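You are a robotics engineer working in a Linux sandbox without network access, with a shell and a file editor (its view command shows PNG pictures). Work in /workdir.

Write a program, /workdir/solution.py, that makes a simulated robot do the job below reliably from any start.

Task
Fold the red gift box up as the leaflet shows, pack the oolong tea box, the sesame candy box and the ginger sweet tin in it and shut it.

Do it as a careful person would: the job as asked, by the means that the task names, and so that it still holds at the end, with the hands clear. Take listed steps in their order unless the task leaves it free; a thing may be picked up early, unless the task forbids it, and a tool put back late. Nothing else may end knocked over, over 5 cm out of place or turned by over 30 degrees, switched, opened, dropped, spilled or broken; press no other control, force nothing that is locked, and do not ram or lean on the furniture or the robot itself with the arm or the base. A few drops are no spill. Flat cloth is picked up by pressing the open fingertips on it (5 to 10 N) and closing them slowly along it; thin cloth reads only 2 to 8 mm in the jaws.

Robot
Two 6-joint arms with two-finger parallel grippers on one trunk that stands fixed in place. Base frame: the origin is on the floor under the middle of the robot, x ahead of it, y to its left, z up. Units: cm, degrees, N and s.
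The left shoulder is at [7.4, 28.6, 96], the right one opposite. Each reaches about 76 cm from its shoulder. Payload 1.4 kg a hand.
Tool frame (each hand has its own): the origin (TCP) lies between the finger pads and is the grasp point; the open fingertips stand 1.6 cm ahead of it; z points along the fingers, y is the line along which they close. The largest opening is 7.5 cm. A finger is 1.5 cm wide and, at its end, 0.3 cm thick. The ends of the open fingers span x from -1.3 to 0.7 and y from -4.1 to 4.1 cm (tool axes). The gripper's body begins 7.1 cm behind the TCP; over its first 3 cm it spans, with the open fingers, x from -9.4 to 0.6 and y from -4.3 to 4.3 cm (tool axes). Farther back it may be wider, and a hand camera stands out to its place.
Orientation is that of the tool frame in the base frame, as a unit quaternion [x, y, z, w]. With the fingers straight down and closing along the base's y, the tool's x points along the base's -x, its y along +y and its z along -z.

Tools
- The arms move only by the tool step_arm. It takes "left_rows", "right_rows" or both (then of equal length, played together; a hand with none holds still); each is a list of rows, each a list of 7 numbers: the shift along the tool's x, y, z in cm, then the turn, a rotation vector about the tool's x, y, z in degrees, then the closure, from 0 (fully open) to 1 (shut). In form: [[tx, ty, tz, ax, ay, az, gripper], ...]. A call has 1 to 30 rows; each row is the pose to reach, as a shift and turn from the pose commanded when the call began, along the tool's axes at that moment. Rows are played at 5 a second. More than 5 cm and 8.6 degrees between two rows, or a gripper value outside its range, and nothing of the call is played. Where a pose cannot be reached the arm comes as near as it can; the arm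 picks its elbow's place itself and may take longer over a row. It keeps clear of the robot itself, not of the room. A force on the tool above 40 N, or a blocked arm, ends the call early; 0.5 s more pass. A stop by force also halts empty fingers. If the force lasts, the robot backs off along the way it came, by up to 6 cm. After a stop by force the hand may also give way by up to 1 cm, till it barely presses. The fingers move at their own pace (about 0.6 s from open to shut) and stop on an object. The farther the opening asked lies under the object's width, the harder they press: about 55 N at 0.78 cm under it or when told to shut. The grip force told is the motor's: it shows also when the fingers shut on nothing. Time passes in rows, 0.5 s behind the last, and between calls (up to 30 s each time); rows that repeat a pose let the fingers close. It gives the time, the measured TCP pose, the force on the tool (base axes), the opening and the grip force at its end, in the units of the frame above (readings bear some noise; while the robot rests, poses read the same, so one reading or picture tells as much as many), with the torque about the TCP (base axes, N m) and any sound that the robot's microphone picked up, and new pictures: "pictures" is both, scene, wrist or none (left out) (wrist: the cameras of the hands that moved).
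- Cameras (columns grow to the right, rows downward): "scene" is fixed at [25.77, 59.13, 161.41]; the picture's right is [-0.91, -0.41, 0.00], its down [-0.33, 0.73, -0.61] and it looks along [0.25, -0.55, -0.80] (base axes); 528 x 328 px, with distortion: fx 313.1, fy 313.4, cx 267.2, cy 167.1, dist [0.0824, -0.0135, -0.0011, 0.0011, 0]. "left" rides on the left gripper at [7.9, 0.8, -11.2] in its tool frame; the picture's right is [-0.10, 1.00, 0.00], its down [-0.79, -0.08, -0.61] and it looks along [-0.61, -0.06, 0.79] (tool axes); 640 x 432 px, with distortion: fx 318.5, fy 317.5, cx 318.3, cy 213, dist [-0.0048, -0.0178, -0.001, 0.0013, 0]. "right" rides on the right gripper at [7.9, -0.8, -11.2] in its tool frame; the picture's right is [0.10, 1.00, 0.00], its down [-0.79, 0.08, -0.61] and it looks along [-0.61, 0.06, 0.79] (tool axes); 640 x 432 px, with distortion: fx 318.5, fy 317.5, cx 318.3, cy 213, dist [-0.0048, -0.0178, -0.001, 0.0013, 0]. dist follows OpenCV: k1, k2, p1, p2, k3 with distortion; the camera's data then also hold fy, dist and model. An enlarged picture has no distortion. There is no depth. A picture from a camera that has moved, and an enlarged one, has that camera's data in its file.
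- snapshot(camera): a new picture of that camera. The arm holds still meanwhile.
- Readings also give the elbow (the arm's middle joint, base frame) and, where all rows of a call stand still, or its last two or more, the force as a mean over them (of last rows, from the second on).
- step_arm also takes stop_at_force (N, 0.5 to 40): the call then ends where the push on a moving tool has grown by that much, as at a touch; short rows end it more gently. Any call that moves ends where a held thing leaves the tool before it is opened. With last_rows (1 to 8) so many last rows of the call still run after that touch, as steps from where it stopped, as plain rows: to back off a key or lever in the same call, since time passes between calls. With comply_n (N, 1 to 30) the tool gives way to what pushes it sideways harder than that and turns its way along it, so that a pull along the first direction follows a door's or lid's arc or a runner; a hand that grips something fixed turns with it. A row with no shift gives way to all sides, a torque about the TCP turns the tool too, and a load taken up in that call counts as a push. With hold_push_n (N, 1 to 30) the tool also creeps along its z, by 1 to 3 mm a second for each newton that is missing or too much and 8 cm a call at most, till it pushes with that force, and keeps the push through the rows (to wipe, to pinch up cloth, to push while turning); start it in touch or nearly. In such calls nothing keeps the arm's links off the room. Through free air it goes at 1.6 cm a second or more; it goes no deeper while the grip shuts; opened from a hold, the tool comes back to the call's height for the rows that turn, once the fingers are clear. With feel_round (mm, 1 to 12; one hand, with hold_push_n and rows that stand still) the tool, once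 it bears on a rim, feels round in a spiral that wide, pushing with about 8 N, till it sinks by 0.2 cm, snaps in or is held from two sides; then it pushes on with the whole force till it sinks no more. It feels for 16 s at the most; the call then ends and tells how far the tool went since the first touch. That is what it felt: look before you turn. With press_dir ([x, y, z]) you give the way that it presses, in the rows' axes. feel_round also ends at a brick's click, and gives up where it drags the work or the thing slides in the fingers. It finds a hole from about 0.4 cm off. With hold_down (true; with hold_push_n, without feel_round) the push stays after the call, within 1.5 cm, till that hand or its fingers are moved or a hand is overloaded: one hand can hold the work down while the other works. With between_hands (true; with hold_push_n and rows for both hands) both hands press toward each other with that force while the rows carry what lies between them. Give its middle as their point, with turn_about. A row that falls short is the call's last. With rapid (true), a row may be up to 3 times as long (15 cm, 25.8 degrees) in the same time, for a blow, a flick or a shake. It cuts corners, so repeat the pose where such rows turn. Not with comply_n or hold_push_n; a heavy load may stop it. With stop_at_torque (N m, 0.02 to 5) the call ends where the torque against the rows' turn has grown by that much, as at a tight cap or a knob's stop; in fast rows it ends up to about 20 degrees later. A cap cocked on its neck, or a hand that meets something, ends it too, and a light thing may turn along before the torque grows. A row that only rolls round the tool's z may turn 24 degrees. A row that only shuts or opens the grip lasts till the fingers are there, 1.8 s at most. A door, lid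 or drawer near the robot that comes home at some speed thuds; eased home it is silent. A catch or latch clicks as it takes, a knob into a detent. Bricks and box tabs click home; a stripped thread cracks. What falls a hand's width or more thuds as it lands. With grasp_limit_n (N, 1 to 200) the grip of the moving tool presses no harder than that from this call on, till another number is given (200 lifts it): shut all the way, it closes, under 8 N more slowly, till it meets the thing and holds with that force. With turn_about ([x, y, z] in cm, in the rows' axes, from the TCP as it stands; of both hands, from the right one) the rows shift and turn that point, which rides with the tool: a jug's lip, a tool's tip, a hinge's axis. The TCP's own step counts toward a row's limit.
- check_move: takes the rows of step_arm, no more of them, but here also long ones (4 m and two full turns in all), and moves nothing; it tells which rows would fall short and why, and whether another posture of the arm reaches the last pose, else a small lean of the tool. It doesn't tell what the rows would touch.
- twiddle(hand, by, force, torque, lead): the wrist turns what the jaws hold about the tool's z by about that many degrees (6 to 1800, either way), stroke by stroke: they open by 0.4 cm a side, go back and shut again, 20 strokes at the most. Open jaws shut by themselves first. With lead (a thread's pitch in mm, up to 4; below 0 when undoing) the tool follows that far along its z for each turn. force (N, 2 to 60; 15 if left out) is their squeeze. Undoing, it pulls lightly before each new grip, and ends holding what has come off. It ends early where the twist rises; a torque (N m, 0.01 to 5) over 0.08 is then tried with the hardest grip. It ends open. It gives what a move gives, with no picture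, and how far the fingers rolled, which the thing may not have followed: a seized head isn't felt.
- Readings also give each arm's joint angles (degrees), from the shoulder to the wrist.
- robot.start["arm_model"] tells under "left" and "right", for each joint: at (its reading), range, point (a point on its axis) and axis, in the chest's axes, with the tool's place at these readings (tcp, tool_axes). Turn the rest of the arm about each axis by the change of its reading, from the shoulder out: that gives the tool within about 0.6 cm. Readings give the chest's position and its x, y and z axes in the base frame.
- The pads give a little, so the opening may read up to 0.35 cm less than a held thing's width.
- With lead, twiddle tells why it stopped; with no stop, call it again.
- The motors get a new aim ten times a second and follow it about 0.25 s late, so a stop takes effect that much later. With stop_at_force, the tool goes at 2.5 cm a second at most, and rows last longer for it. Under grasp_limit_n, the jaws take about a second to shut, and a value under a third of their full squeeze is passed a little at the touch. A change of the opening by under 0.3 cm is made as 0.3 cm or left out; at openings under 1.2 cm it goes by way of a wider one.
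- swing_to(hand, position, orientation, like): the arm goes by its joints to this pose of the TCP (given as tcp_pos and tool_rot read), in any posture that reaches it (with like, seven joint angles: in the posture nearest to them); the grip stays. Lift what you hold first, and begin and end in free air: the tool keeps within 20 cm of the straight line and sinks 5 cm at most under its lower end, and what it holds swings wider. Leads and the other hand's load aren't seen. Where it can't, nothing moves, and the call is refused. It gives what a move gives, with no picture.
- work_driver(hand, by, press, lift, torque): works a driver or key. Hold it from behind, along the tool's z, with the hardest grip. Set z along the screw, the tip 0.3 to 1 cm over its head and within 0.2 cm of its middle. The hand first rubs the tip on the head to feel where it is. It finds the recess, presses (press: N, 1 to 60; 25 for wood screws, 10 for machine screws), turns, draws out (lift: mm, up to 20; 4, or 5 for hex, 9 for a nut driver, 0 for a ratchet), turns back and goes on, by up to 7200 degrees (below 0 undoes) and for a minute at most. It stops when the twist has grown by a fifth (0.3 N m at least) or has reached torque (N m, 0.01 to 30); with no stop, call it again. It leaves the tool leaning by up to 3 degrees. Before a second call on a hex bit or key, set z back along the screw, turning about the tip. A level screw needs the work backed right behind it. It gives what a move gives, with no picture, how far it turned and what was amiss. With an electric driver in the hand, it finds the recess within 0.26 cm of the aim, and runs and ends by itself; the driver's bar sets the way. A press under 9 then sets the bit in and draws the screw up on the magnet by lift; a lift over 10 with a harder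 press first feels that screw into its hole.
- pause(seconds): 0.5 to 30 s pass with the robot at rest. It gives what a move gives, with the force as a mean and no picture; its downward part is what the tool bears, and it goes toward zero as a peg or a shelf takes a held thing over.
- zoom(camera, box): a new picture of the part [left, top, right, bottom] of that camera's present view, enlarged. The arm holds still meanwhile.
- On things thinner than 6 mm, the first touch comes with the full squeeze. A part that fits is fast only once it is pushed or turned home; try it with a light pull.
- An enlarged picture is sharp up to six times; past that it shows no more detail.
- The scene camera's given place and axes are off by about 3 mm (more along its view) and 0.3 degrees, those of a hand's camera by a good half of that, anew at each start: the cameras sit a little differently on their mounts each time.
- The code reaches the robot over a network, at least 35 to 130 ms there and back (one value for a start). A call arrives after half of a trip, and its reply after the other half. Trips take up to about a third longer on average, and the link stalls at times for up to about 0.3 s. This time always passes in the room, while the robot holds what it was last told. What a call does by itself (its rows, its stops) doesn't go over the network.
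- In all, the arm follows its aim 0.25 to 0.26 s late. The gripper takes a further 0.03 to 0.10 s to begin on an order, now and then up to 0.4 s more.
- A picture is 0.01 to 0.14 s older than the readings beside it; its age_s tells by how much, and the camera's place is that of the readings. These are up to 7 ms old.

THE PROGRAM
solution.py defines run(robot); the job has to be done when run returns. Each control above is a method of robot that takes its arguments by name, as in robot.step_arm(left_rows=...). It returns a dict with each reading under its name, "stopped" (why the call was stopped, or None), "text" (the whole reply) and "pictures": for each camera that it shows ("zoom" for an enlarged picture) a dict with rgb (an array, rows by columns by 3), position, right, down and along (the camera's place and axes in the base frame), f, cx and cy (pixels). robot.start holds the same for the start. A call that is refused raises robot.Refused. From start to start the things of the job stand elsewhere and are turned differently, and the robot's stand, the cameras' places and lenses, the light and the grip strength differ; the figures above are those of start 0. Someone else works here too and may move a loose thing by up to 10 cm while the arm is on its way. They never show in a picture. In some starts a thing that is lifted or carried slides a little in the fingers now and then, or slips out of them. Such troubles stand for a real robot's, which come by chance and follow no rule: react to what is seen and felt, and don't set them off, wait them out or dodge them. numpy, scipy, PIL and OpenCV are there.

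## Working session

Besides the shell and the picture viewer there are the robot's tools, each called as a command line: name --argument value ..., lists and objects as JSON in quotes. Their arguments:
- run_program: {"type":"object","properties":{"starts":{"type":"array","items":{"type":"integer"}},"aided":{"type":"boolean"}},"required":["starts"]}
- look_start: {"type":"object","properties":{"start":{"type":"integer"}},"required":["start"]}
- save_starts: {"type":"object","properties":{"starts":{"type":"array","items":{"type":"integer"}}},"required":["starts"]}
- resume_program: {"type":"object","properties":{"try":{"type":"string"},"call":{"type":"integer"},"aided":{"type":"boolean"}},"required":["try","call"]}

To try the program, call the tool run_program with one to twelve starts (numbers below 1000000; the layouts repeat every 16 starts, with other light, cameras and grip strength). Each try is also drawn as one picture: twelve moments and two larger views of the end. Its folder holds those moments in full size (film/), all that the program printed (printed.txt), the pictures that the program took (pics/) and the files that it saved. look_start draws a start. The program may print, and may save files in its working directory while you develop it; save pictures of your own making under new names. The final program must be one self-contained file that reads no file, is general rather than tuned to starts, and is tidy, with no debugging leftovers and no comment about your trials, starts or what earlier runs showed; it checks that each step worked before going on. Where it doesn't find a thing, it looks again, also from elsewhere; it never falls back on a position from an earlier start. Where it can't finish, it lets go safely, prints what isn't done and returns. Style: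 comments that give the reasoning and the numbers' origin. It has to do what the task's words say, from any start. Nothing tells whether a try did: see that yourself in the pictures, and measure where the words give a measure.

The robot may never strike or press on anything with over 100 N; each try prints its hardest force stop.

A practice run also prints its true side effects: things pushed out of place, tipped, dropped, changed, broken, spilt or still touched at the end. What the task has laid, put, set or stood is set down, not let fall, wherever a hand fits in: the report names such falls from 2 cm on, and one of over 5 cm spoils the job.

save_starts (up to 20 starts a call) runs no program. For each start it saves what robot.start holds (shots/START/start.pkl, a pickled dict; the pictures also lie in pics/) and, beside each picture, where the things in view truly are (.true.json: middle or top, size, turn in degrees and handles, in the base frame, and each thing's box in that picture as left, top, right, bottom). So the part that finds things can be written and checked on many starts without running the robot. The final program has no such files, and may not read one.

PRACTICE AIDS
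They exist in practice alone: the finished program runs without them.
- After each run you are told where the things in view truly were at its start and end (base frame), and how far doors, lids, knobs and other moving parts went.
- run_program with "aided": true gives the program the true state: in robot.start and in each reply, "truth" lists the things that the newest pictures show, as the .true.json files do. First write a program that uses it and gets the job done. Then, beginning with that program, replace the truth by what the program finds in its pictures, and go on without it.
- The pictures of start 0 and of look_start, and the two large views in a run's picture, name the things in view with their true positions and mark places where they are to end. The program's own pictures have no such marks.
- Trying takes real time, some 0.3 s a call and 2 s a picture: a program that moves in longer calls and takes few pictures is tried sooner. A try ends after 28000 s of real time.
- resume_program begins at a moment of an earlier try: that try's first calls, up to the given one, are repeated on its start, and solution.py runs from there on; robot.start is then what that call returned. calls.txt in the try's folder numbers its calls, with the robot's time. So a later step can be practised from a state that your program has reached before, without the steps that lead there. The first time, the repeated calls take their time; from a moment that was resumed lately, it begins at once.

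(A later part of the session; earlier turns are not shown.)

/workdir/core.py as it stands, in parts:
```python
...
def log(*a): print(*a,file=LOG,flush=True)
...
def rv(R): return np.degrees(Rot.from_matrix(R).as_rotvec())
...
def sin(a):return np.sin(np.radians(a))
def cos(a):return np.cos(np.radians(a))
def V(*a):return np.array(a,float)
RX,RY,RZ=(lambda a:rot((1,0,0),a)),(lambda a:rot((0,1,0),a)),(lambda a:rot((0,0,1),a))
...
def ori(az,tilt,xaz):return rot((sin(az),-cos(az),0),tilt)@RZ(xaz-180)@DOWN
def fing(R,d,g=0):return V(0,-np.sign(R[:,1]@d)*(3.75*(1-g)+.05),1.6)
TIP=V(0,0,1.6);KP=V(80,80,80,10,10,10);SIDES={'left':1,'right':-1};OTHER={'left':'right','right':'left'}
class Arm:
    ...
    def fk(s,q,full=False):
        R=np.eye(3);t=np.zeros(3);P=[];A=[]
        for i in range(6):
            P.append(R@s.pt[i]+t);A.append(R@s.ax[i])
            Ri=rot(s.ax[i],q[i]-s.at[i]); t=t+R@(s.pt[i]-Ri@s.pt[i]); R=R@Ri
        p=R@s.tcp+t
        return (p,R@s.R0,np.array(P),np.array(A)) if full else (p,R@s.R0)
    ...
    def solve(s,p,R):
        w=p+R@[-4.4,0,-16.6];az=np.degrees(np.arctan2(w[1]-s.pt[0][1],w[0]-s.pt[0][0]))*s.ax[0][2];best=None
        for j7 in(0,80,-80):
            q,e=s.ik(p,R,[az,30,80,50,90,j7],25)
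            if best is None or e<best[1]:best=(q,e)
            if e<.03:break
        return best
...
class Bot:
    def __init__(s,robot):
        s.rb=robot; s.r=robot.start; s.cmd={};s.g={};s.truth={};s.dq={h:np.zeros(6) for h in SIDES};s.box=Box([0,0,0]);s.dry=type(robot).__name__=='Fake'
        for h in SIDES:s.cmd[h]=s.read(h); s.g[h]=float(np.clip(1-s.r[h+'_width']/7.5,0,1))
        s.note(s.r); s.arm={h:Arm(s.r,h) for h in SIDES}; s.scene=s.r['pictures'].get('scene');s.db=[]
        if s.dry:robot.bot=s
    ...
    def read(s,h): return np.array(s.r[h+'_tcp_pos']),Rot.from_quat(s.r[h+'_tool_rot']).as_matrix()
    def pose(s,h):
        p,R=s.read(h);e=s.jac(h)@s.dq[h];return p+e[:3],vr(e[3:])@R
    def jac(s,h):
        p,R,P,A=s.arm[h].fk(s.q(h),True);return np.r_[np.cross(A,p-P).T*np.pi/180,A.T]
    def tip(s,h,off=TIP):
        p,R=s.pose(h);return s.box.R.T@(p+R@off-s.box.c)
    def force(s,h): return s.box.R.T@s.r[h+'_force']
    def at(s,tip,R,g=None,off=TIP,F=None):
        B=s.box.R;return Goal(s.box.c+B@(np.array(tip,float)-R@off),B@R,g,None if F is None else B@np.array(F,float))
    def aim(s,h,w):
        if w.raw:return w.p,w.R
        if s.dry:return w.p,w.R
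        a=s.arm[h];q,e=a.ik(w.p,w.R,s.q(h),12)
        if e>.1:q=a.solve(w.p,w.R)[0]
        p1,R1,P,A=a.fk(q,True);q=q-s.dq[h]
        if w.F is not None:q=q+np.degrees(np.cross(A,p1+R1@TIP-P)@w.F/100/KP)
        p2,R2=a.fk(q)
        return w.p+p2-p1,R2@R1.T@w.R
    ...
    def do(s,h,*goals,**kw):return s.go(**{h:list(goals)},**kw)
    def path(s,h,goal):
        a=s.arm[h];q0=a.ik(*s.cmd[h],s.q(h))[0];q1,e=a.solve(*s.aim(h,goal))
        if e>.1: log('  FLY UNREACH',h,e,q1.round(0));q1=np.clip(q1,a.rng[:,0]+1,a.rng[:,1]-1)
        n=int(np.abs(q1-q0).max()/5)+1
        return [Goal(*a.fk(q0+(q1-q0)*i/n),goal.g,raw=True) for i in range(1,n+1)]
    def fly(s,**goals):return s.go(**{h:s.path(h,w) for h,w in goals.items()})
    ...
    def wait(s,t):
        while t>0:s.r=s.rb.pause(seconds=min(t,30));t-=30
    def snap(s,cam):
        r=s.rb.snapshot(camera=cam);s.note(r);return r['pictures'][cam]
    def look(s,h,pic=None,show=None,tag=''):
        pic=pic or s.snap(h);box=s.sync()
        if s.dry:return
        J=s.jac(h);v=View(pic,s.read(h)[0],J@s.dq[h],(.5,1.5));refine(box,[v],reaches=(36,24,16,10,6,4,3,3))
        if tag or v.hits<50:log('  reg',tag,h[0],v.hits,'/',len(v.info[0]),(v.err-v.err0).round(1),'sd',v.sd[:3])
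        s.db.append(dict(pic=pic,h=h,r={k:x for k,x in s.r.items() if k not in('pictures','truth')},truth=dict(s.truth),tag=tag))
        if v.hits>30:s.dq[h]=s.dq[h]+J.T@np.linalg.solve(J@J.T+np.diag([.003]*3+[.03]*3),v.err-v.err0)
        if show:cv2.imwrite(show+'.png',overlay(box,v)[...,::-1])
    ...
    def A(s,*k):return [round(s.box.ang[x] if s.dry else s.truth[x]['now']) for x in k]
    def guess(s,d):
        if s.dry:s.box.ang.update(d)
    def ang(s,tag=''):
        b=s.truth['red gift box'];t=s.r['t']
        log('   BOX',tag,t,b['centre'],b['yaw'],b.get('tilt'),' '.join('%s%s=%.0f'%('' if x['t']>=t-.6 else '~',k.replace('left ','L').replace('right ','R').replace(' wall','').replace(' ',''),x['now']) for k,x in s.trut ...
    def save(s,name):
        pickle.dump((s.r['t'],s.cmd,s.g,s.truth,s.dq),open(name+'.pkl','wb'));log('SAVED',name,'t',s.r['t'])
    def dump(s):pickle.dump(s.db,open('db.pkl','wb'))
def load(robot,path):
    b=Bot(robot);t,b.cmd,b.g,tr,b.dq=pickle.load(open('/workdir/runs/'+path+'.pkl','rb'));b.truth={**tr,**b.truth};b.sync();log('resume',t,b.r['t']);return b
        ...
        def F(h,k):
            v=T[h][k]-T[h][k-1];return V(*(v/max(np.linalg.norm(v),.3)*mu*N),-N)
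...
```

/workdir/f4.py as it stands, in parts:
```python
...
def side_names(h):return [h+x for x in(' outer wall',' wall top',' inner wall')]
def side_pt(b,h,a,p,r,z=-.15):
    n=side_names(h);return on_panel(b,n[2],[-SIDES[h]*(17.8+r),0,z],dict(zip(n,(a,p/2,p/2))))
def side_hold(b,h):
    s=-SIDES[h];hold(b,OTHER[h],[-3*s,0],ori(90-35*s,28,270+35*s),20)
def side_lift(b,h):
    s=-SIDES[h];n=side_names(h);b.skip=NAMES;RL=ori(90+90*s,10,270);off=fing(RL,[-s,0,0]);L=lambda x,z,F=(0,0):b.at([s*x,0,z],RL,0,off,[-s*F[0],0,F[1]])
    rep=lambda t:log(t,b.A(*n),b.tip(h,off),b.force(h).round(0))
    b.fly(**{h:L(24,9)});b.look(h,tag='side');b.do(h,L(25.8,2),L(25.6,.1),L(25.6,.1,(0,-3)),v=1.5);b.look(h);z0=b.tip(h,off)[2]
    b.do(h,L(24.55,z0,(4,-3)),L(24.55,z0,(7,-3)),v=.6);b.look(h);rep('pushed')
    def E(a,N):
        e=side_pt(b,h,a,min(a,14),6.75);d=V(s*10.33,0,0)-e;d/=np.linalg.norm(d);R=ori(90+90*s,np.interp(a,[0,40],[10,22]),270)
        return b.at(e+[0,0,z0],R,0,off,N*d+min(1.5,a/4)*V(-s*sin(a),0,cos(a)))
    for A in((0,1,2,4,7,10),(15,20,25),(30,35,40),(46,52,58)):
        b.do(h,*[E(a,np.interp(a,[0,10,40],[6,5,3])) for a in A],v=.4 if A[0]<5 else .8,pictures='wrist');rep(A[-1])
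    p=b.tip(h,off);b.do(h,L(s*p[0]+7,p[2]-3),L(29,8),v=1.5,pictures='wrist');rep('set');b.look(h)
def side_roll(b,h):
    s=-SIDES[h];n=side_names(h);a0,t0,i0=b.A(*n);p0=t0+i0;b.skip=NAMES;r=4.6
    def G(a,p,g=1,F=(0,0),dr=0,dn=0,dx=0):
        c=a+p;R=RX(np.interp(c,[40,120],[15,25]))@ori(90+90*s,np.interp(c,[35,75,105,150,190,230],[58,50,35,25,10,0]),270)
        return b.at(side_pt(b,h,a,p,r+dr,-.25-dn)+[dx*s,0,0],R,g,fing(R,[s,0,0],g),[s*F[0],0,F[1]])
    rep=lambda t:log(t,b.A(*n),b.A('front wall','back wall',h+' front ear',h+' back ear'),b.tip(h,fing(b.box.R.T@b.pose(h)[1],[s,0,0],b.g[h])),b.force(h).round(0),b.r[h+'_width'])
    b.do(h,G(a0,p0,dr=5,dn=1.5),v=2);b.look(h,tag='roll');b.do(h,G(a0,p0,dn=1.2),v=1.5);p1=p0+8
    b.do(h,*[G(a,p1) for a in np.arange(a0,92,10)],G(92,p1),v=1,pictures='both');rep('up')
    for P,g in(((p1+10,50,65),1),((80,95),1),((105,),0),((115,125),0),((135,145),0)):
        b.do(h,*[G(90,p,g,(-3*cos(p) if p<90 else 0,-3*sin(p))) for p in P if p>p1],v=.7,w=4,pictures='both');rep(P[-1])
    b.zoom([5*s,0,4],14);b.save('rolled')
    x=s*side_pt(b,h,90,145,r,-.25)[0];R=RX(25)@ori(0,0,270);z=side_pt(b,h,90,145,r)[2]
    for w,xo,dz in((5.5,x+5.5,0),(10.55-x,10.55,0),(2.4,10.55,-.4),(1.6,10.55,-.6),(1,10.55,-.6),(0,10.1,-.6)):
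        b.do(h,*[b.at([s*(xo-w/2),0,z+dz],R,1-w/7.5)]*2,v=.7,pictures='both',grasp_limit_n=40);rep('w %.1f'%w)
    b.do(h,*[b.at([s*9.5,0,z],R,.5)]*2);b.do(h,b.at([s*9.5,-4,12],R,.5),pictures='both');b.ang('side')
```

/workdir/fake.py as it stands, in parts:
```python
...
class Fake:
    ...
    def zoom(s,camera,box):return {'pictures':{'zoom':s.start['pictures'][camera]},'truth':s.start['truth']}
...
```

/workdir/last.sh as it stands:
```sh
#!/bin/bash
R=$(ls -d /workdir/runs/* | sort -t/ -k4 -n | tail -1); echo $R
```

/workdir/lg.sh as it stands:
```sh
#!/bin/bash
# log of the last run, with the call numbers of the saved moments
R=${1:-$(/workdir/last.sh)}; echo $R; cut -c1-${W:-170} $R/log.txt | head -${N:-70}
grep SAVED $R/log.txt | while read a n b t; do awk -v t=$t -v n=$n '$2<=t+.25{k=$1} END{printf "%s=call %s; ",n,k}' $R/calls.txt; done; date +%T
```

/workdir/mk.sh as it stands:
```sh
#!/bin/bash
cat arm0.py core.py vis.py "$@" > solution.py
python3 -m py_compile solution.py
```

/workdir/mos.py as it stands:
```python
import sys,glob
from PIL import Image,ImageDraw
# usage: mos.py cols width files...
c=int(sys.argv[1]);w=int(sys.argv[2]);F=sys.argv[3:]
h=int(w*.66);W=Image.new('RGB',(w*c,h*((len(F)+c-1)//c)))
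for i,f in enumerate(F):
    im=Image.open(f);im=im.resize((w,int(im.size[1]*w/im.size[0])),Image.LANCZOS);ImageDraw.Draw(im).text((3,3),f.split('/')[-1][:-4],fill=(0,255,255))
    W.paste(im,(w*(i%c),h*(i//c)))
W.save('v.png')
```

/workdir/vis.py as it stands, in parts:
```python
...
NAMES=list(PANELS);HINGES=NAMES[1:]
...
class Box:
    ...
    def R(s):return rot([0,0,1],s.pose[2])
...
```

resume_program --try "035_start15" --call 118 --aided true

```text
start 15: the program ran to its end; ended at 416 s after 54 calls; force stops 0; side effects: gift box is still touched; picture: runs/036_start15/film.png
truly, at the start (base frame, cm): red gift box middle [48.7, 10.7, 74.1], turned 4.0 degrees; oolong tea box middle [50.7, -26.3, 75.5], turned 30.0 degrees; red gift box inside top [48.7, 11.1, 74.3], turned 4.0 degrees; sesame candy box middle [46.9, -19.7, 75.3], turned 30.0 degrees; ginger sweet tin middle [43.0, -12.9, 75.3], turned 30.0 degrees; red gift box left wall top middle [31.3, 9.5, 74.1], turned to 0.0 degrees (shut 90.0, open 0.0); red gift box left outer wall middle [35.0, 9.7, 74.1], turned to 0.0 degrees (shut 90.0, open 0.0); red gift box left inner wall middle [27.6, 9.2, 74.1], turned to 0.0 degrees (shut 90.0, open 0.0); red gift box left back ear middle [35.2, 19.4, 74.1], turned to 0.0 degrees (shut 90.0, open 0.0); red gift box left front ear middle [36.6, 0.1, 74.1], turned to -0.0 degrees (shut 90.0, open 0.0); red gift box left lid wing middle [35.6, 29.3, 74.1], turned to 0.0 degrees (shut 90.0, open 0.0); red gift box back wall middle [48.0, 20.5, 74.1], turned to -0.0 degrees (shut 90.0, open 0.0); red gift box front wall middle [49.4, 1.0, 74.1], turned to 0.0 degrees (shut 90.0, open 0.0); red gift box lid middle [47.3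, 30.1, 74.1], turned to 0.0 degrees (shut 90.0, open 0.0); red gift box right outer wall middle [62.4, 11.7, 74.1], turned to 0.0 degrees (shut 90.0, open 0.0); red gift box right back ear middle [60.9, 21.3, 74.1], turned to 0.0 degrees (shut 90.0, open 0.0)
truly, at the end (base frame, cm): red gift box middle [41.2, 22.6, 74.1], turned -81.0 degrees; oolong tea box middle [50.3, -22.4, 75.5], turned 29.0 degrees; red gift box inside top [41.6, 22.6, 74.3], turned -81.0 degrees; sesame candy box middle [46.7, -15.7, 75.3], turned 29.0 degrees; ginger sweet tin middle [43.0, -8.9, 75.3], turned 29.0 degrees; red gift box front wall middle [34.2, 21.5, 77.5], turned to 78.0 degrees (shut 90.0, open 0.0); red gift box right front ear middle [38.5, 12.0, 77.9], turned to 90.0 degrees (shut 90.0, open 0.0); red gift box back wall middle [48.9, 23.8, 77.3], turned to 66.7 degrees (shut 90.0, open 0.0); red gift box left outer wall middle [39.1, 36.2, 74.1], turned to 0.0 degrees (shut 90.0, open 0.0); red gift box left front ear middle [32.2, 34.2, 77.4], turned to 0.1 degrees (shut 90.0, open 0.0); red gift box right back ear middle [47.8, 13.1, 78.3], turned to 82.1 degrees (shut 90.0, open 0.0); red gift box left back ear middle [46.8, 36.5, 77.2], turned to 0.0 degrees (shut 90.0, open 0.0); red gift box right outer wall middle [43.3, 9.0, 74.2], turned to 0.6 degrees (shut 90.0, open 0.0); red gift box left wall top middle [38.5, 39.9, 74.2], turned to 0.3 degrees (shut 90.0, open 0.0); red gift box right lid wing middle [52.8, 12.5, 86.7], turned to -1.4 degrees (shut 90.0, open 0.0); red gift box right wall top middle [43.9, 5.3, 74.2], turned to -0.6 degrees (shut 90.0, open 0.0)
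truly, parts that move: red gift box left wall top turns from 90 (shut) to 0 (open) degrees: 0 at the start, 0 to 0.3 on the way, 0.3 at the end; red gift box left outer wall turns from 90 (shut) to 0 (open) degrees: 0 at the start, 0 to 0.1 on the way, 0 at the end; red gift box left inner wall turns from 90 (shut) to 0 (open) degrees: 0 at the start, 0 to 0.4 on the way, 0.3 at the end; red gift box left back ear turns from 90 (shut) to 0 (open) degrees: 0 at the start, 0 to 0 on the way, 0 at the end; red gift box left front ear turns from 90 (shut) to 0 (open) degrees: -0 at the start, -0 to 0.1 on the way, 0.1 at the end; red gift box left lid wing turns from 90 (shut) to 0 (open) degrees: 0 at the start, 0 to 0 on the way, -0 at the end; red gift box back wall turns from 90 (shut) to 0 (open) degrees: -0 at the start, -0 to 134 on the way, 66.7 at the end; red gift box front wall turns from 90 (shut) to 0 (open) degrees: 0 at the start, 0 to 79.8 on the way, 78 at the end
```

```bash
cd /workdir && ./lg.sh
```

```text
/workdir/runs/036_start15
resume 326.4 326.4
  reg front wall r 142 / 284 [ 0.6  0.6  0.7  0.3 -0.3  0.1] sd [0.07 0.05 0.09]
upright front 68 [79] [79] [79, 90]
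  reg back wall r 111 / 241 [-0.3  0.1 -0.1 -0.2 -0.1  0. ] sd [0.09 0.05 0.09]
upright back 62 [67] [67] [67, 82]
SAVED upright t 367.5
  reg side r 89 / 165 [ 0.2 -0.1  0.1  0.  -0.6 -0.2] sd [0.14 0.08 0.07]
pushed [0, 0, 0] [24.33 -0.06  0.26] [2. 5. 4.]
10 [6, 8, 8] [23.9  -0.05  3.76] [1. 5. 0.]
25 [17, 14, 13] [22.25 -0.02  7.26] [ 3. -1.  0.]
40 [2, 0, 0] [18.87  0.1  10.77] [ 2. -4.  0.]
  UNREACH  right 0 [43.02  8.1  87.82] e 0.12 [37. 74. 14. 80. 70. 29.]
58 [2, 0, 0] [16.55 -1.83 11.53] [ 3. -5. -1.]
  UNREACH  right 5 [43.99  3.23 84.67] e 0.13 [36. 76. 14. 85. 82. 27.]
set [2, 0, 0] [28.81  0.01  7.71] [-2.  4. -0.]
SAVED sidelift t 387.4
  reg roll r 54 / 246 [ 0.3 -0.2  0.5  0.8  0.5 -0.2] sd [0.15 0.39 0.13]
up [1, -1, 0] [79, 67, 90, 82] [ 9.64  0.03 12.36] [ 2. -2. -0.] 0.0
65 [1, -1, 0] [79, 67, 90, 82] [ 6.13 -0.89  8.41] [ 5. -5. -0.] 0.0
95 [1, -1, 0] [79, 67, 90, 82] [ 6.28 -0.92  5.48] [ 5. -4.  1.] 0.0
105 [1, -1, 0] [78, 67, 71, 82] [ 6.03 -1.13  4.3 ] [-3.  3.  0.] 7.49
125 [1, -1, 0] [78, 67, 73, 82] [ 6.7  -0.69  3.6 ] [ 6. -5.  0.] 7.49
145 [1, -1, 0] [78, 67, 73, 82] [ 7.22 -0.4   3.03] [-4.  4. -0.] 7.49
SAVED rolled t 406.2
w 5.5 [1, -1, 0] [78, 67, 73, 82] [ 6.96 -0.04  3.49] [ 2. -2.  0.] 5.5
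w 3.7 [1, -1, 0] [78, 67, 81, 82] [6.96 0.05 3.54] [ 5. -4.  0.] 3.72
w 2.4 [1, -1, 0] [78, 67, 87, 82] [ 8.37 -0.11  2.71] [-5.  5. -0.] 2.42
w 1.6 [1, -1, 0] [78, 67, 87, 82] [ 8.87 -0.26  2.58] [ 2. -3. -1.] 1.63
w 1.0 [1, -1, 0] [78, 67, 88, 82] [ 9.45 -0.14  2.54] [-1.  1.  0.] 1.03
w 0.0 [1, -1, 0] [78, 67, 91, 82] [ 9.79 -0.22  2.46] [ 1. -1. -0.] 0.22
   BOX side 416.4 [41.2, 22.6, 74.1] -81.0 0 back=67 front=78 ~lid=17 Rbackear=82 Rfrontear=90
SAVED side t 416.4
upright=call 140; sidelift=call 152; rolled=call 163; side=call 172; 06:29:14
```

```bash
cd /workdir && python3 - <<'E'
s=open('f4.py').read()
i=s.index('    def E(a,N)');j=s.index('def side_roll')
s=s[:i]+'''    def E(c,N):
        L=np.interp(c,[0,10,25,55],[14.22,14.05,13.4,12.7]);d=V(-s*cos(c),0,-sin(c));R=ori(90+90*s,np.interp(c,[0,40],[10,15]),270)
        return b.at(V(s*10.33,0,z0)-L*d,R,0,off,N*d+min(1.5,c/4)*V(-s*sin(c),0,cos(c)))
    for A in((0,1,2,4,7,10),(15,20,25),(30,35,40),(46,52,58)):
        b.do(h,*[E(a,np.interp(a,[0,10,40],[6,5,3])) for a in A],v=.4 if A[0]<5 else .8,pictures='wrist');rep(A[-1])
    b.wait(3);p=b.tip(h,off);b.do(h,L(s*p[0]+7,p[2]-1),L(29,9),v=1.5,pictures='wrist');rep('set');b.look(h)
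'''+s[j:]
open('f4.py','w').write(s)
E
cat > e14.py <<'E'
def run(robot):
    b=load(robot,'036_start15/upright')
    side_lift(b,'right');b.guess({'right outer wall':25});b.save('sidelift');side_roll(b,'right');b.zoom([5,0,4],14);b.save('side');b.dump()
E
./mk.sh f1.py f2.py f3.py f4.py e14.py
```

```text
(no output)
```

resume_program --try "036_start15" --call 140 --aided true

```text
start 15: the program ran to its end; ended at 419 s after 32 calls; force stops 0; side effects: gift box is still touched; picture: runs/037_start15/film.png
truly, at the start (base frame, cm): red gift box middle [48.7, 10.7, 74.1], turned 4.0 degrees; oolong tea box middle [50.7, -26.3, 75.5], turned 30.0 degrees; red gift box inside top [48.7, 11.1, 74.3], turned 4.0 degrees; sesame candy box middle [46.9, -19.7, 75.3], turned 30.0 degrees; ginger sweet tin middle [43.0, -12.9, 75.3], turned 30.0 degrees; red gift box left wall top middle [31.3, 9.5, 74.1], turned to 0.0 degrees (shut 90.0, open 0.0); red gift box left outer wall middle [35.0, 9.7, 74.1], turned to 0.0 degrees (shut 90.0, open 0.0); red gift box left inner wall middle [27.6, 9.2, 74.1], turned to 0.0 degrees (shut 90.0, open 0.0); red gift box left back ear middle [35.2, 19.4, 74.1], turned to 0.0 degrees (shut 90.0, open 0.0); red gift box left front ear middle [36.6, 0.1, 74.1], turned to -0.0 degrees (shut 90.0, open 0.0); red gift box left lid wing middle [35.6, 29.3, 74.1], turned to 0.0 degrees (shut 90.0, open 0.0); red gift box back wall middle [48.0, 20.5, 74.1], turned to -0.0 degrees (shut 90.0, open 0.0); red gift box front wall middle [49.4, 1.0, 74.1], turned to 0.0 degrees (shut 90.0, open 0.0); red gift box lid middle [47.3, 30.1, 74.1], turned to 0.0 degrees (shut 90.0, open 0.0); red gift box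 right outer wall middle [62.4, 11.7, 74.1], turned to 0.0 degrees (shut 90.0, open 0.0); red gift box right back ear middle [60.9, 21.3, 74.1], turned to 0.0 degrees (shut 90.0, open 0.0)
truly, at the end (base frame, cm): red gift box middle [41.2, 22.6, 74.1], turned -81.0 degrees; oolong tea box middle [50.4, -22.3, 75.5], turned 28.0 degrees; red gift box inside top [41.6, 22.6, 74.3], turned -81.0 degrees; sesame candy box middle [46.8, -15.7, 75.3], turned 28.0 degrees; ginger sweet tin middle [43.1, -8.8, 75.3], turned 28.0 degrees; red gift box front wall middle [34.2, 21.5, 77.4], turned to 77.8 degrees (shut 90.0, open 0.0); red gift box right front ear middle [38.5, 12.0, 78.0], turned to 89.7 degrees (shut 90.0, open 0.0); red gift box back wall middle [48.9, 23.8, 77.3], turned to 66.7 degrees (shut 90.0, open 0.0); red gift box left outer wall middle [39.1, 36.2, 74.2], turned to 0.0 degrees (shut 90.0, open 0.0); red gift box left front ear middle [32.2, 34.2, 77.3], turned to 0.1 degrees (shut 90.0, open 0.0); red gift box right back ear middle [47.8, 13.1, 78.3], turned to 82.1 degrees (shut 90.0, open 0.0); red gift box left back ear middle [46.8, 36.5, 77.2], turned to 0.0 degrees (shut 90.0, open 0.0); red gift box right outer wall middle [43.3, 9.0, 74.1], turned to -0.0 degrees (shut 90.0, open 0.0); red gift box left wall top middle [38.5, 39.9, 74.2], turned to 0.3 degrees (shut 90.0, open 0.0); red gift box right lid wing middle [52.8, 12.5, 86.7], turned to -1.4 degrees (shut 90.0, open 0.0); red gift box right wall top middle [43.9, 5.3, 74.2], turned to 3.5 degrees (shut 90.0, open 0.0)
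truly, parts that move: red gift box left wall top turns from 90 (shut) to 0 (open) degrees: 0 at the start, 0 to 0.3 on the way, 0.3 at the end; red gift box left outer wall turns from 90 (shut) to 0 (open) degrees: 0 at the start, 0 to 0 on the way, 0 at the end; red gift box left inner wall turns from 90 (shut) to 0 (open) degrees: 0 at the start, 0 to 0.3 on the way, 0.3 at the end; red gift box left back ear turns from 90 (shut) to 0 (open) degrees: 0 at the start, 0 to 0 on the way, 0 at the end; red gift box left front ear turns from 90 (shut) to 0 (open) degrees: -0 at the start, -0 to 0.1 on the way, 0.1 at the end; red gift box left lid wing turns from 90 (shut) to 0 (open) degrees: 0 at the start, 0 to 0 on the way, -0 at the end; red gift box back wall turns from 90 (shut) to 0 (open) degrees: -0 at the start, -0 to 66.7 on the way, 66.7 at the end; red gift box front wall turns from 90 (shut) to 0 (open) degrees: 0 at the start, 0 to 79.8 on the way, 77.8 at the end
```

```bash
cd /workdir && ./lg.sh
```

```text
/workdir/runs/037_start15
resume 367.5 367.5
  FLY UNREACH right 0.10873882077380345 [35. 75. 14. 86. 83. 26.]
  reg side r 82 / 156 [ 0.1 -0.1  0.1 -0.1 -0.7 -0.3] sd [0.15 0.07 0.07]
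pushed [0, 0, 0] [24.35 -0.    0.27] [ 7. -4.  4.]
10 [4, 5, 4] [24.25  0.04  2.44] [ 6. -6.  0.]
25 [11, 14, 13] [22.88  0.11  5.98] [ 5. -0.  0.]
  UNREACH  right 3 [43.18  7.45 84.39] e 0.14 [38. 77. 14. 80. 76. 29.]
40 [0, 4, -2] [18.89 -0.37  8.5 ] [-1.  1. -0.]
  UNREACH  right 0 [42.95  8.38 85.54] e 0.49 [39. 73. 18. 77. 76. 30.]
58 [0, 4, -2] [17.17 -2.34  9.36] [ 3. -3. -0.]
set [0, 4, -2] [28.91 -0.03  8.54] [ 1. -2. -0.]
SAVED sidelift t 390.2
  reg roll r 43 / 246 [ 0.3 -0.1  0.4  0.8 -0.   0. ] sd [0.14 0.44 0.14]
up [0, 4, -2] [79, 67, 90, 82] [ 9.53  0.03 12.27] [ 3. -5.  0.] 0.0
65 [0, 4, -2] [79, 67, 90, 82] [ 6.09 -0.89  8.33] [ 2. -1.  0.] 0.0
95 [0, 4, -2] [79, 67, 90, 82] [ 6.32 -0.77  5.62] [-2.  4.  0.] 0.0
105 [0, 4, -2] [78, 67, 72, 82] [ 6.04 -1.13  4.25] [-2.  4. -1.] 7.49
125 [0, 4, -2] [78, 67, 73, 82] [ 6.69 -0.69  3.63] [ 5. -6.  0.] 7.49
145 [0, 4, -2] [78, 67, 73, 82] [ 7.3  -0.49  2.93] [-2.  2. -0.] 7.49
SAVED rolled t 409.1
w 5.5 [0, 4, -2] [78, 67, 73, 82] [ 7.03 -0.02  3.51] [ 6. -6.  1.] 5.5
w 3.7 [0, 4, -2] [78, 67, 79, 82] [7.02 0.09 3.54] [ 2. -0.  1.] 3.72
w 2.4 [0, 4, -2] [78, 67, 85, 82] [ 8.36 -0.29  2.49] [-2.  2.  0.] 2.42
w 1.6 [0, 4, -2] [78, 67, 85, 82] [ 8.86 -0.2   2.5 ] [-3.  2. -0.] 1.63
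w 1.0 [0, 4, -2] [78, 67, 86, 82] [ 9.55 -0.16  2.45] [-2.  2. -0.] 1.03
w 0.0 [0, 4, -2] [78, 67, 90, 82] [ 9.72 -0.23  2.55] [-2.  1.  0.] 0.22
   BOX side 419.3 [41.2, 22.6, 74.1] -81.0 0 back=67 front=78 ~lid=17 Rbackear=82 Rfrontear=90 Rwalltop=4 ~Rinner=-2
SAVED side t 419.3
sidelift=call 153; rolled=call 163; side=call 172; 06:33:11
```

```bash
cd /workdir && python3 - <<'E'
s=open('f4.py').read()
i=s.index('    def E(c,N)');j=s.index('def side_roll')
s=s[:i]+'''    def E(c,N):
        d=V(-s*cos(c),0,-sin(c));R=ori(90+90*s,np.interp(c,[0,60],[10,5]),270)
        return b.at(V(s*17.45,0,z0)-7.0*d,R,0,off,N*d+min(3,c/5)*V(-s*sin(c),0,cos(c)))
    for A in((0,2,4,7,10,15),(20,25,30),(35,40,45),(52,58,64),(70,76,82)):
        b.do(h,*[E(a,9) for a in A],v=.4 if A[0]<5 else .6,pictures='wrist');rep(A[-1])
    b.wait(3);p=b.tip(h,off);b.do(h,E(76,3),E(66,0),L(25,7),L(29,7),v=1.5,pictures='wrist');rep('set');b.look(h)
    if sum(b.A(*n))<15:b.dump();raise SystemExit
'''+s[j:]
s=s.replace("L(24.55,z0,(7,-3))","L(24.55,z0,(9,-3))")
open('f4.py','w').write(s)
E
./mk.sh f1.py f2.py f3.py f4.py e14.py
```

```text
(no output)
```

resume_program --try "036_start15" --call 140 --aided true

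```text
start 15: the program ran to its end; ended at 392 s after 14 calls; force stops 0; side effects: gift box is still touched; picture: runs/038_start15/film.png
truly, at the start (base frame, cm): red gift box middle [48.7, 10.7, 74.1], turned 4.0 degrees; oolong tea box middle [50.7, -26.3, 75.5], turned 30.0 degrees; red gift box inside top [48.7, 11.1, 74.3], turned 4.0 degrees; sesame candy box middle [46.9, -19.7, 75.3], turned 30.0 degrees; ginger sweet tin middle [43.0, -12.9, 75.3], turned 30.0 degrees; red gift box left wall top middle [31.3, 9.5, 74.1], turned to 0.0 degrees (shut 90.0, open 0.0); red gift box left outer wall middle [35.0, 9.7, 74.1], turned to 0.0 degrees (shut 90.0, open 0.0); red gift box left inner wall middle [27.6, 9.2, 74.1], turned to 0.0 degrees (shut 90.0, open 0.0); red gift box left back ear middle [35.2, 19.4, 74.1], turned to 0.0 degrees (shut 90.0, open 0.0); red gift box left front ear middle [36.6, 0.1, 74.1], turned to -0.0 degrees (shut 90.0, open 0.0); red gift box left lid wing middle [35.6, 29.3, 74.1], turned to 0.0 degrees (shut 90.0, open 0.0); red gift box back wall middle [48.0, 20.5, 74.1], turned to -0.0 degrees (shut 90.0, open 0.0); red gift box front wall middle [49.4, 1.0, 74.1], turned to 0.0 degrees (shut 90.0, open 0.0); red gift box lid middle [47.3, 30.1, 74.1], turned to 0.0 degrees (shut 90.0, open 0.0); red gift box right outer wall middle [62.4, 11.7, 74.1], turned to 0.0 degrees (shut 90.0, open 0.0); red gift box right back ear middle [60.9, 21.3, 74.1], turned to 0.0 degrees (shut 90.0, open 0.0)
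truly, at the end (base frame, cm): red gift box middle [41.2, 22.6, 74.1], turned -81.0 degrees; oolong tea box middle [50.7, -26.3, 75.5], turned 30.0 degrees; red gift box inside top [41.6, 22.7, 74.3], turned -81.0 degrees; sesame candy box middle [46.9, -19.7, 75.3], turned 30.0 degrees; ginger sweet tin middle [43.0, -12.9, 75.3], turned 30.0 degrees; red gift box front wall middle [34.2, 21.5, 77.5], turned to 79.2 degrees (shut 90.0, open 0.0); red gift box right inner wall middle [44.4, 1.8, 75.0], turned to 15.1 degrees (shut 90.0, open 0.0); red gift box back wall middle [48.9, 23.8, 77.3], turned to 66.7 degrees (shut 90.0, open 0.0); red gift box left outer wall middle [39.1, 36.2, 74.1], turned to 0.0 degrees (shut 90.0, open 0.0); red gift box right wall top middle [43.9, 5.3, 74.2], turned to -1.0 degrees (shut 90.0, open 0.0); red gift box left front ear middle [32.3, 34.2, 77.4], turned to 0.1 degrees (shut 90.0, open 0.0); red gift box left back ear middle [46.8, 36.5, 77.2], turned to 0.0 degrees (shut 90.0, open 0.0); red gift box right front ear middle [38.6, 12.1, 77.9], turned to 90.0 degrees (shut 90.0, open 0.0); red gift box right outer wall middle [43.3, 9.0, 74.2], turned to 0.1 degrees (shut 90.0, open 0.0); red gift box left wall top middle [38.5, 39.9, 74.2], turned to 0.3 degrees (shut 90.0, open 0.0); red gift box right back ear middle [47.8, 13.1, 78.3], turned to 82.1 degrees (shut 90.0, open 0.0)
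truly, parts that move: red gift box left wall top turns from 90 (shut) to 0 (open) degrees: 0 at the start, 0 to 0.3 on the way, 0.3 at the end; red gift box left outer wall turns from 90 (shut) to 0 (open) degrees: 0 at the start, 0 to 0 on the way, 0 at the end; red gift box left inner wall turns from 90 (shut) to 0 (open) degrees: 0 at the start, 0 to 0 on the way, 0 at the end; red gift box left back ear turns from 90 (shut) to 0 (open) degrees: 0 at the start, 0 to 0 on the way, 0 at the end; red gift box left front ear turns from 90 (shut) to 0 (open) degrees: -0 at the start, -0 to 0.1 on the way, 0.1 at the end; red gift box left lid wing turns from 90 (shut) to 0 (open) degrees: 0 at the start, 0 to 0 on the way, 0 at the end; red gift box back wall turns from 90 (shut) to 0 (open) degrees: -0 at the start, -0 to 66.7 on the way, 66.7 at the end; red gift box front wall turns from 90 (shut) to 0 (open) degrees: 0 at the start, 0 to 79.2 on the way, 79.2 at the end
```

```bash
cd /workdir && ./lg.sh
```

```text
/workdir/runs/038_start15
resume 367.5 367.5
  FLY UNREACH right 0.10873882077380345 [35. 75. 14. 86. 83. 26.]
  reg side r 82 / 156 [ 0.1 -0.1  0.1 -0.1 -0.7 -0.3] sd [0.15 0.07 0.07]
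pushed [0, 0, 0] [24.34  0.03  0.27] [11. -7.  4.]
15 [0, 10, 10] [23.86  0.08  2.75] [10. -4.  2.]
30 [0, 15, 17] [23.33  0.06  3.94] [ 9. -3.  2.]
  UNREACH  right 1 [42.7   9.18 80.51] e 0.27 [41. 81. 14. 75. 78. 31.]
45 [0, 13, 26] [22.82  0.11  4.73] [5. 5. 4.]
  UNREACH  right 0 [42.53  9.3  80.58] e 0.45 [42. 79. 18. 74. 80. 32.]
64 [0, 13, 29] [22.69  0.03  4.98] [5. 7. 3.]
  UNREACH  right 0 [41.44  8.82 80.37] e 0.23 [43. 81. 14. 78. 83. 33.]
82 [0, 11, 34] [22.53 -0.    5.17] [ 9. -1.  5.]
  UNREACH  right 0 [41.11  8.68 80.67] e 0.61 [43. 77. 20. 77. 85. 34.]
set [0, -1, 15] [28.86 -0.11  6.66] [-1.  3.  0.]
06:35:11
```

```bash
cd /workdir
python3 - <<'E'
s=open('core.py').read()
s=s.replace("s.dq={h:np.zeros(6) for h in SIDES};","s.dq={h:np.zeros(6) for h in SIDES};s.trim={h:np.zeros(6) for h in SIDES};")
s=s.replace("p1,R1,P,A=a.fk(q,True);q=q-s.dq[h]","p1,R1,P,A=a.fk(q,True);q=q-s.dq[h]+s.trim[h]")
s=s.replace("    def path(s,h,goal):",'''    def track(s,h,*goals,gain=.7,along=None,**kw):
        for w in goals:
            s.do(h,w,**kw);p,R=s.pose(h);e=np.r_[w.p-p,rv(w.R@R.T)];J=s.jac(h)
            if along is not None:
                n=w.F/np.linalg.norm(w.F) if along is True else s.box.R@along;e[:3]-=n*(n@(w.p+w.R@TIP-p-R@TIP))
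            W=np.diag([1,1,1,.35,.35,.35]);J=W@J;lim=V(2.5,2.5,2.5,9,9,5)
            s.trim[h]=np.clip(s.trim[h]+gain*J.T@np.linalg.solve(J@J.T+.002*np.eye(6),W@e),-lim,lim)
    def relax(s,h):s.trim[h]=np.zeros(6)
    def path(s,h,goal):
        s.relax(h)''')
open('core.py','w').write(s)
s=open('f4.py').read()
i=s.index('def side_lift');
s=s[:i]+'''def side_lift(b,h):
    s=-SIDES[h];n=side_names(h);b.skip=NAMES;RL=ori(90+90*s,10,270);off=fing(RL,[-s,0,0]);Y=-2;L=lambda x,z,F=(0,0):b.at([s*x,Y,z],RL,0,off,[-s*F[0],0,F[1]])
    rep=lambda t:log(t,b.A(*n),b.tip(h,off),b.force(h).round(0),b.trim[h].round(1))
    b.fly(**{h:L(26,7)});b.look(h,tag='side');b.do(h,L(25.8,2),L(25.6,.1),L(25.6,.1,(0,-3)),v=1.5);b.look(h);z0=b.tip(h,off)[2]
    b.do(h,L(24.55,z0,(4,-3)),L(24.55,z0,(9,-3)),v=.6);b.look(h);rep('pushed')
    def E(c,N):
        d=V(-s*cos(c),0,-sin(c));R=RX(min(c/3,15))@ori(90+90*s,np.interp(c,[0,60],[10,15]),270)
        return b.at(V(s*17.45,Y,z0)-7.0*d,R,0,off,N*d+min(3,c/5)*V(-s*sin(c),0,cos(c)))
    b.do(h,*[E(a,9) for a in(0,2,4,7,10,15)],v=.4)
    for A in((20,25,30),(35,40,45),(50,55,58)):
        b.track(h,*[E(a,8) for a in A],v=.6,along=True);b.snap(h);rep(A[-1])
    b.wait(3);b.relax(h);b.do(h,E(50,3),E(40,0),L(27,4),L(29,5),v=1.5,pictures='wrist');rep('set');b.look(h)
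    if sum(b.A(*n))<10:b.dump();raise SystemExit
def side_roll(b,h):
    s=-SIDES[h];n=side_names(h);a0,t0,i0=b.A(*n);p0=t0+i0;b.skip=NAMES;r=4.6
    def G(a,p,g=1,F=(0,0),dr=0,dn=0,dx=0):
        c=a+p;R=RX(np.interp(c,[40,120],[15,25]))@ori(90+90*s,np.interp(c,[35,75,105,150,190,230],[58,50,35,25,10,0]),270)
        P=side_pt(b,h,a,p,r+dr,-.25-dn)+[dx*s,0,0];P[2]=max(P[2],.7)
        return b.at(P,R,g,fing(R,[s,0,0],g),[s*F[0],0,F[1]])
    rep=lambda t:log(t,b.A(*n),b.A('front wall','back wall',h+' front ear',h+' back ear'),b.tip(h,fing(b.box.R.T@b.pose(h)[1],[s,0,0],b.g[h])),b.trim[h].round(0),b.r[h+'_width'])
    b.do(h,G(a0,p0,dr=5,dn=1.5),v=2);b.look(h,tag='roll');b.track(h,G(a0,p0,dr=3.5,dn=1.8),G(a0,p0,dr=1,dn=1.5),v=1.5);p1=p0+10;b.snap(h);rep('in')
    b.track(h,G(a0+3,p0+5,dr=1),G(a0+8,p1,dr=.5),G(a0+15,p1),v=1);b.snap(h);rep('rise')
    b.track(h,*[G(a,p1) for a in np.arange(a0+25,88,12)],G(90,p1),v=1.5);b.snap(h);rep('up');b.zoom([10*s,0,4],12)
    if b.A(n[0])[0]<60 and not b.dry:b.dump();raise SystemExit
    for P,g in(((p1+10,50,65),1),((80,95),1),((105,105),0),((115,125),0),((135,145),0)):
        b.track(h,*[G(90,p,g) for p in P if p>p1],v=.7,w=4);b.snap(h);rep(P[-1])
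    b.zoom([5*s,0,4],12);b.save('rolled')
    x=s*side_pt(b,h,90,145,r,-.25)[0];R=RX(25)@ori(0,0,270);z=side_pt(b,h,90,145,r)[2]
    for w,xo,dz in((5.5,x+5.5,0),(10.55-x,10.55,0),(2.4,10.55,-.4),(1.6,10.55,-.6),(1,10.55,-.6),(0,10.1,-.6)):
        b.track(h,*[b.at([s*(xo-w/2),0,z+dz],R,1-w/7.5)]*2,v=.7,grasp_limit_n=40);b.snap(h);rep('w %.1f'%w)
    b.relax(h);b.do(h,*[b.at([s*9.5,0,z],R,.5)]*2);b.do(h,b.at([s*9.5,-4,12],R,.5),pictures='both');b.ang('side')
'''
open('f4.py','w').write(s)
E
./mk.sh f1.py f2.py f3.py f4.py e14.py; FROM=036_start15/upright python3 fake.py 15
```

```text
(no output)
```

resume_program --try "036_start15" --call 140 --aided true

```text
start 15: the program ran to its end; ended at 441 s after 78 calls; force stops 0; side effects: gift box is still touched; picture: runs/039_start15/film.png
truly, at the start (base frame, cm): red gift box middle [48.7, 10.7, 74.1], turned 4.0 degrees; oolong tea box middle [50.7, -26.3, 75.5], turned 30.0 degrees; red gift box inside top [48.7, 11.1, 74.3], turned 4.0 degrees; sesame candy box middle [46.9, -19.7, 75.3], turned 30.0 degrees; ginger sweet tin middle [43.0, -12.9, 75.3], turned 30.0 degrees; red gift box left wall top middle [31.3, 9.5, 74.1], turned to 0.0 degrees (shut 90.0, open 0.0); red gift box left outer wall middle [35.0, 9.7, 74.1], turned to 0.0 degrees (shut 90.0, open 0.0); red gift box left inner wall middle [27.6, 9.2, 74.1], turned to 0.0 degrees (shut 90.0, open 0.0); red gift box left back ear middle [35.2, 19.4, 74.1], turned to 0.0 degrees (shut 90.0, open 0.0); red gift box left front ear middle [36.6, 0.1, 74.1], turned to -0.0 degrees (shut 90.0, open 0.0); red gift box left lid wing middle [35.6, 29.3, 74.1], turned to 0.0 degrees (shut 90.0, open 0.0); red gift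 box back wall middle [48.0, 20.5, 74.1], turned to -0.0 degrees (shut 90.0, open 0.0); red gift box front wall middle [49.4, 1.0, 74.1], turned to 0.0 degrees (shut 90.0, open 0.0); red gift box lid middle [47.3, 30.1, 74.1], turned to 0.0 degrees (shut 90.0, open 0.0); red gift box right outer wall middle [62.4, 11.7, 74.1], turned to 0.0 degrees (shut 90.0, open 0.0); red gift box right back ear middle [60.9, 21.3, 74.1], turned to 0.0 degrees (shut 90.0, open 0.0)
truly, at the end (base frame, cm): red gift box middle [43.6, 28.7, 74.1], turned -93.0 degrees; oolong tea box middle [50.7, -26.3, 75.5], turned 30.0 degrees; red gift box inside top [44.0, 28.6, 74.3], turned -93.0 degrees; sesame candy box middle [46.9, -19.7, 75.3], turned 30.0 degrees; ginger sweet tin middle [43.0, -12.9, 75.3], turned 30.0 degrees; red gift box front wall middle [35.7, 29.1, 77.2], turned to 64.7 degrees (shut 90.0, open 0.0); red gift box right inner wall middle [42.8, 13.6, 83.5], turned to 26.6 degrees (shut 90.0, open 0.0); red gift box right front ear middle [37.9, 18.9, 78.3], turned to 89.9 degrees (shut 90.0, open 0.0); red gift box right wall top middle [42.8, 14.1, 79.9], turned to 3.4 degrees (shut 90.0, open 0.0); red gift box right outer wall middle [42.9, 16.3, 76.9], turned to 53.7 degrees (shut 90.0, open 0.0); red gift box back wall middle [51.5, 28.3, 77.2], turned to 63.1 degrees (shut 90.0, open 0.0); red gift box right back ear middle [48.4, 18.4, 78.4], turned to 89.6 degrees (shut 90.0, open 0.0); red gift box right lid wing middle [53.6, 16.4, 86.4], turned to -1.3 degrees (shut 90.0, open 0.0); red gift box left front ear middle [36.4, 41.9, 77.1], turned to 0.1 degrees (shut 90.0, open 0.0); red gift box left outer wall middle [44.2, 42.4, 74.2], turned to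 0.0 degrees (shut 90.0, open 0.0); red gift box lid middle [54.1, 28.1, 86.4], turned to 16.6 degrees (shut 90.0, open 0.0)
truly, parts that move: red gift box left wall top turns from 90 (shut) to 0 (open) degrees: 0 at the start, 0 to 0.3 on the way, 0 at the end; red gift box left outer wall turns from 90 (shut) to 0 (open) degrees: 0 at the start, 0 to 0 on the way, 0 at the end; red gift box left inner wall turns from 90 (shut) to 0 (open) degrees: 0 at the start, 0 to 0 on the way, 0 at the end; red gift box left back ear turns from 90 (shut) to 0 (open) degrees: 0 at the start, 0 to 0 on the way, 0 at the end; red gift box left front ear turns from 90 (shut) to 0 (open) degrees: -0 at the start, -0 to 0.1 on the way, 0.1 at the end; red gift box left lid wing turns from 90 (shut) to 0 (open) degrees: 0 at the start, 0 to 0 on the way, 0 at the end; red gift box back wall turns from 90 (shut) to 0 (open) degrees: -0 at the start, -0 to 69.4 on the way, 63.1 at the end; red gift box front wall turns from 90 (shut) to 0 (open) degrees: 0 at the start, 0 to 79.2 on the way, 64.7 at the end
```

```bash
cd /workdir && ./lg.sh
```

```text
/workdir/runs/039_start15
resume 367.5 367.5
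  reg side r 103 / 169 [ 0.4 -0.2  0.2  0.1 -0.7 -0.5] sd [0.09 0.14 0.1 ]
pushed [0, 0, 0] [24.69 -1.96  0.26] [8. 1. 4.] [0. 0. 0. 0. 0. 0.]
30 [0, 13, 14] [24.03 -2.    3.57] [7. 3. 2.] [-0.  -0.8  1.4 -1.2 -0.2  0.1]
45 [0, 15, 28] [23.01 -2.03  5.16] [6. 3. 4.] [-0.2 -0.9  1.2 -1.  -0.8  0.1]
58 [0, 12, 53] [21.01 -2.    6.63] [ 6. -1.  7.] [-0.4 -0.4  0.6 -0.4 -0.6  0.3]
set [0, 2, 28] [29.02 -2.1   4.75] [-1.  2.  0.] [0. 0. 0. 0. 0. 0.]
SAVED sidelift t 391.5
  reg roll r 12 / 280 [-0.4 -0.1 -0.2  4.8  0.1  3.4] sd [0.46 0.48 0.15]
in [0, 2, 28] [79, 67, 90, 82] [23.65 -0.14  1.49] [ 0.  0. -0. -0.  0.  0.] 1.2
rise [7, 9, 45] [79, 67, 90, 82] [20.39  0.1   5.88] [ 1. -1.  0. -1. -0.  0.] 0.0
up [76, 13, 55] [79, 67, 90, 83] [ 6.9   0.1  11.72] [ 0.  1. -0.  1.  0.  0.] 0.0
65 [75, 14, 77] [79, 67, 90, 84] [5.94 0.15 9.68] [ 0.  1.  0.  1.  1. -0.] 0.0
95 [83, 12, 87] [79, 67, 90, 100] [4.64 0.23 8.19] [0. 1. 1. 2. 0. 0.] 0.0
105 [72, 11, 91] [79, 67, 90, 81] [ 2.14  0.34 10.04] [-2.  2.  2.  7.  4. -2.] 7.39
125 [25, 4, 61] [78, 69, 73, 72] [ 9.38 -1.45  2.82] [ 0.  0. -1.  1. -0. -0.] 7.46
145 [32, 4, 57] [78, 69, 73, 72] [ 8.68 -1.17  3.5 ] [ 1.  1. -1. -6. -2.  1.] 7.49
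SAVED rolled t 420.4
w 5.5 [32, 5, 62] [78, 69, 73, 72] [10.23 -0.96  3.31] [ 2.  2. -2. -9. -6.  2.] 5.66
  STOP  stopped in row 4 (right hand): the held thing left the tool; the commanded pose is now the measured one
w 3.7 [105, -4, 4] [66, 64, 142, 137] [0.81 0.57 7.02] [ 2.  2.  2. -5. -4.  1.] 3.74
w 2.4 [43, 9, 61] [65, 63, 90, 90] [ 7.01 -0.06  4.8 ] [ 0.  2.  2.  1.  2. -0.] 3.36
w 1.6 [31, 14, 70] [65, 63, 90, 90] [ 8.43 -0.26  2.97] [-1.  2.  2.  0.  1. -0.] 3.36
w 1.0 [30, 14, 70] [65, 63, 90, 90] [ 8.86 -0.    2.93] [-1.  1.  2.  0.  2. -0.] 3.36
w 0.0 [29, 14, 70] [65, 63, 90, 90] [9.51 0.11 2.94] [-1.  1.  2.  2.  3. -0.] 3.36
   BOX side 440.4 [43.6, 28.7, 74.1] -93.0 0 back=63 front=65 lid=17 Router=54 Rbackear=90 Rfrontear=90 Rwalltop=3 Rinner=27
SAVED side t 440.4
sidelift=call 162; rolled=call 197; side=call 218; 06:38:58
```

```bash
cd /workdir && ls runs/039_start15/pics | grep png | tr '\n' ' '; sed -n '160,200p' runs/039_start15/calls.txt | cut -c1-60 | grep -v step_arm
```

```text
175_right.png 175_scene.png 177_right.png 179_right.png 181_right.png 186_right.png 190_right.png 194_right.png 197_right.png 198_right.png 200_right.png 203_right.png 207_right.png 215_right.png 216_zoom.png 220_right.png 224_right.png 227_right.png 230_right.png 233_right.png 234_zoom.png 237_right.png 240_right.png 244_right.png 247_right.png 250_right.png 253_right.png 255_right.png 255_scene.png 256_zoom.png 160 388.7 s pause
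162 391.6 s snapshot
164 393.8 s snapshot
167 396.0 s snapshot
171 399.1 s snapshot
179 405.9 s snapshot
180 405.9 s zoom
184 408.9 s snapshot
187 410.9 s snapshot
190 414.7 s snapshot
193 418.1 s snapshot
196 420.5 s snapshot
197 420.5 s zoom
200 423.1 s snapshot
```

```bash
cd /workdir && P=runs/039_start15/pics; python3 mos.py 3 420 $P/207_right.png $P/215_right.png $P/216_zoom.png $P/224_right.png $P/227_right.png $P/230_right.png
```

```text
(no output)
```

View /workdir/v.png

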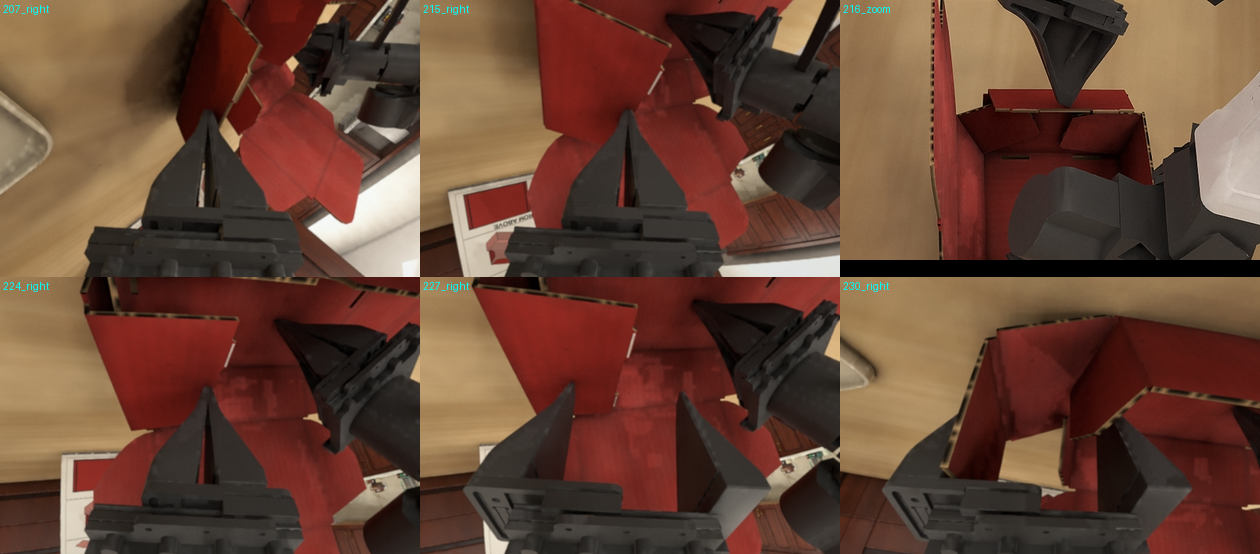

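```bash
cd /workdir && python3 - <<'E'
s=open('f4.py').read()
s=s.replace("dict(zip(n,(a,p/2,p/2))))","dict(zip(n,(a,t,p-t))))").replace("n=side_names(h);return on_panel","n=side_names(h);t=min(p/2,13)+max(0,p-103);return on_panel")
s=s.replace("[35,75,105,150,190,230],[58,50,35,25,10,0]","[35,75,105,140,175,230],[58,50,35,20,0,-5]")
i=s.index("    b.track(h,G(a0+3");j=s.index("    b.zoom([5*s,0,4],12)")
s=s[:i]+'''    b.track(h,G(a0+5,p0+10,dr=1),G(15,45,dr=.5),G(25,50),G(37,55),G(50,60),v=1.5);b.snap(h);rep('rise')
    b.do(h,*[G(50,60,g) for g in(.8,.6,.4,.2,0)],v=1);b.track(h,G(62,62,0),G(74,65,0),G(85,68,0),v=1.5);b.snap(h);rep('up')
    if b.A(n[0])[0]<60 and not b.dry:b.dump();raise SystemExit
    for P in((80,92),(102,112),(120,128),(136,145)):
        b.track(h,*[G(89,p,0) for p in P],v=.7,w=4);b.snap(h);rep(P[-1])
'''+s[j:]
open('f4.py','w').write(s)
E
cat > e14.py <<'E'
def run(robot):
    b=load(robot,'039_start15/sidelift')
    side_roll(b,'right');b.zoom([5,0,4],14);b.save('side');b.dump()
E
./mk.sh f1.py f2.py f3.py f4.py e14.py; FROM=039_start15/sidelift python3 fake.py 15
```

```text
 dry run ok
```

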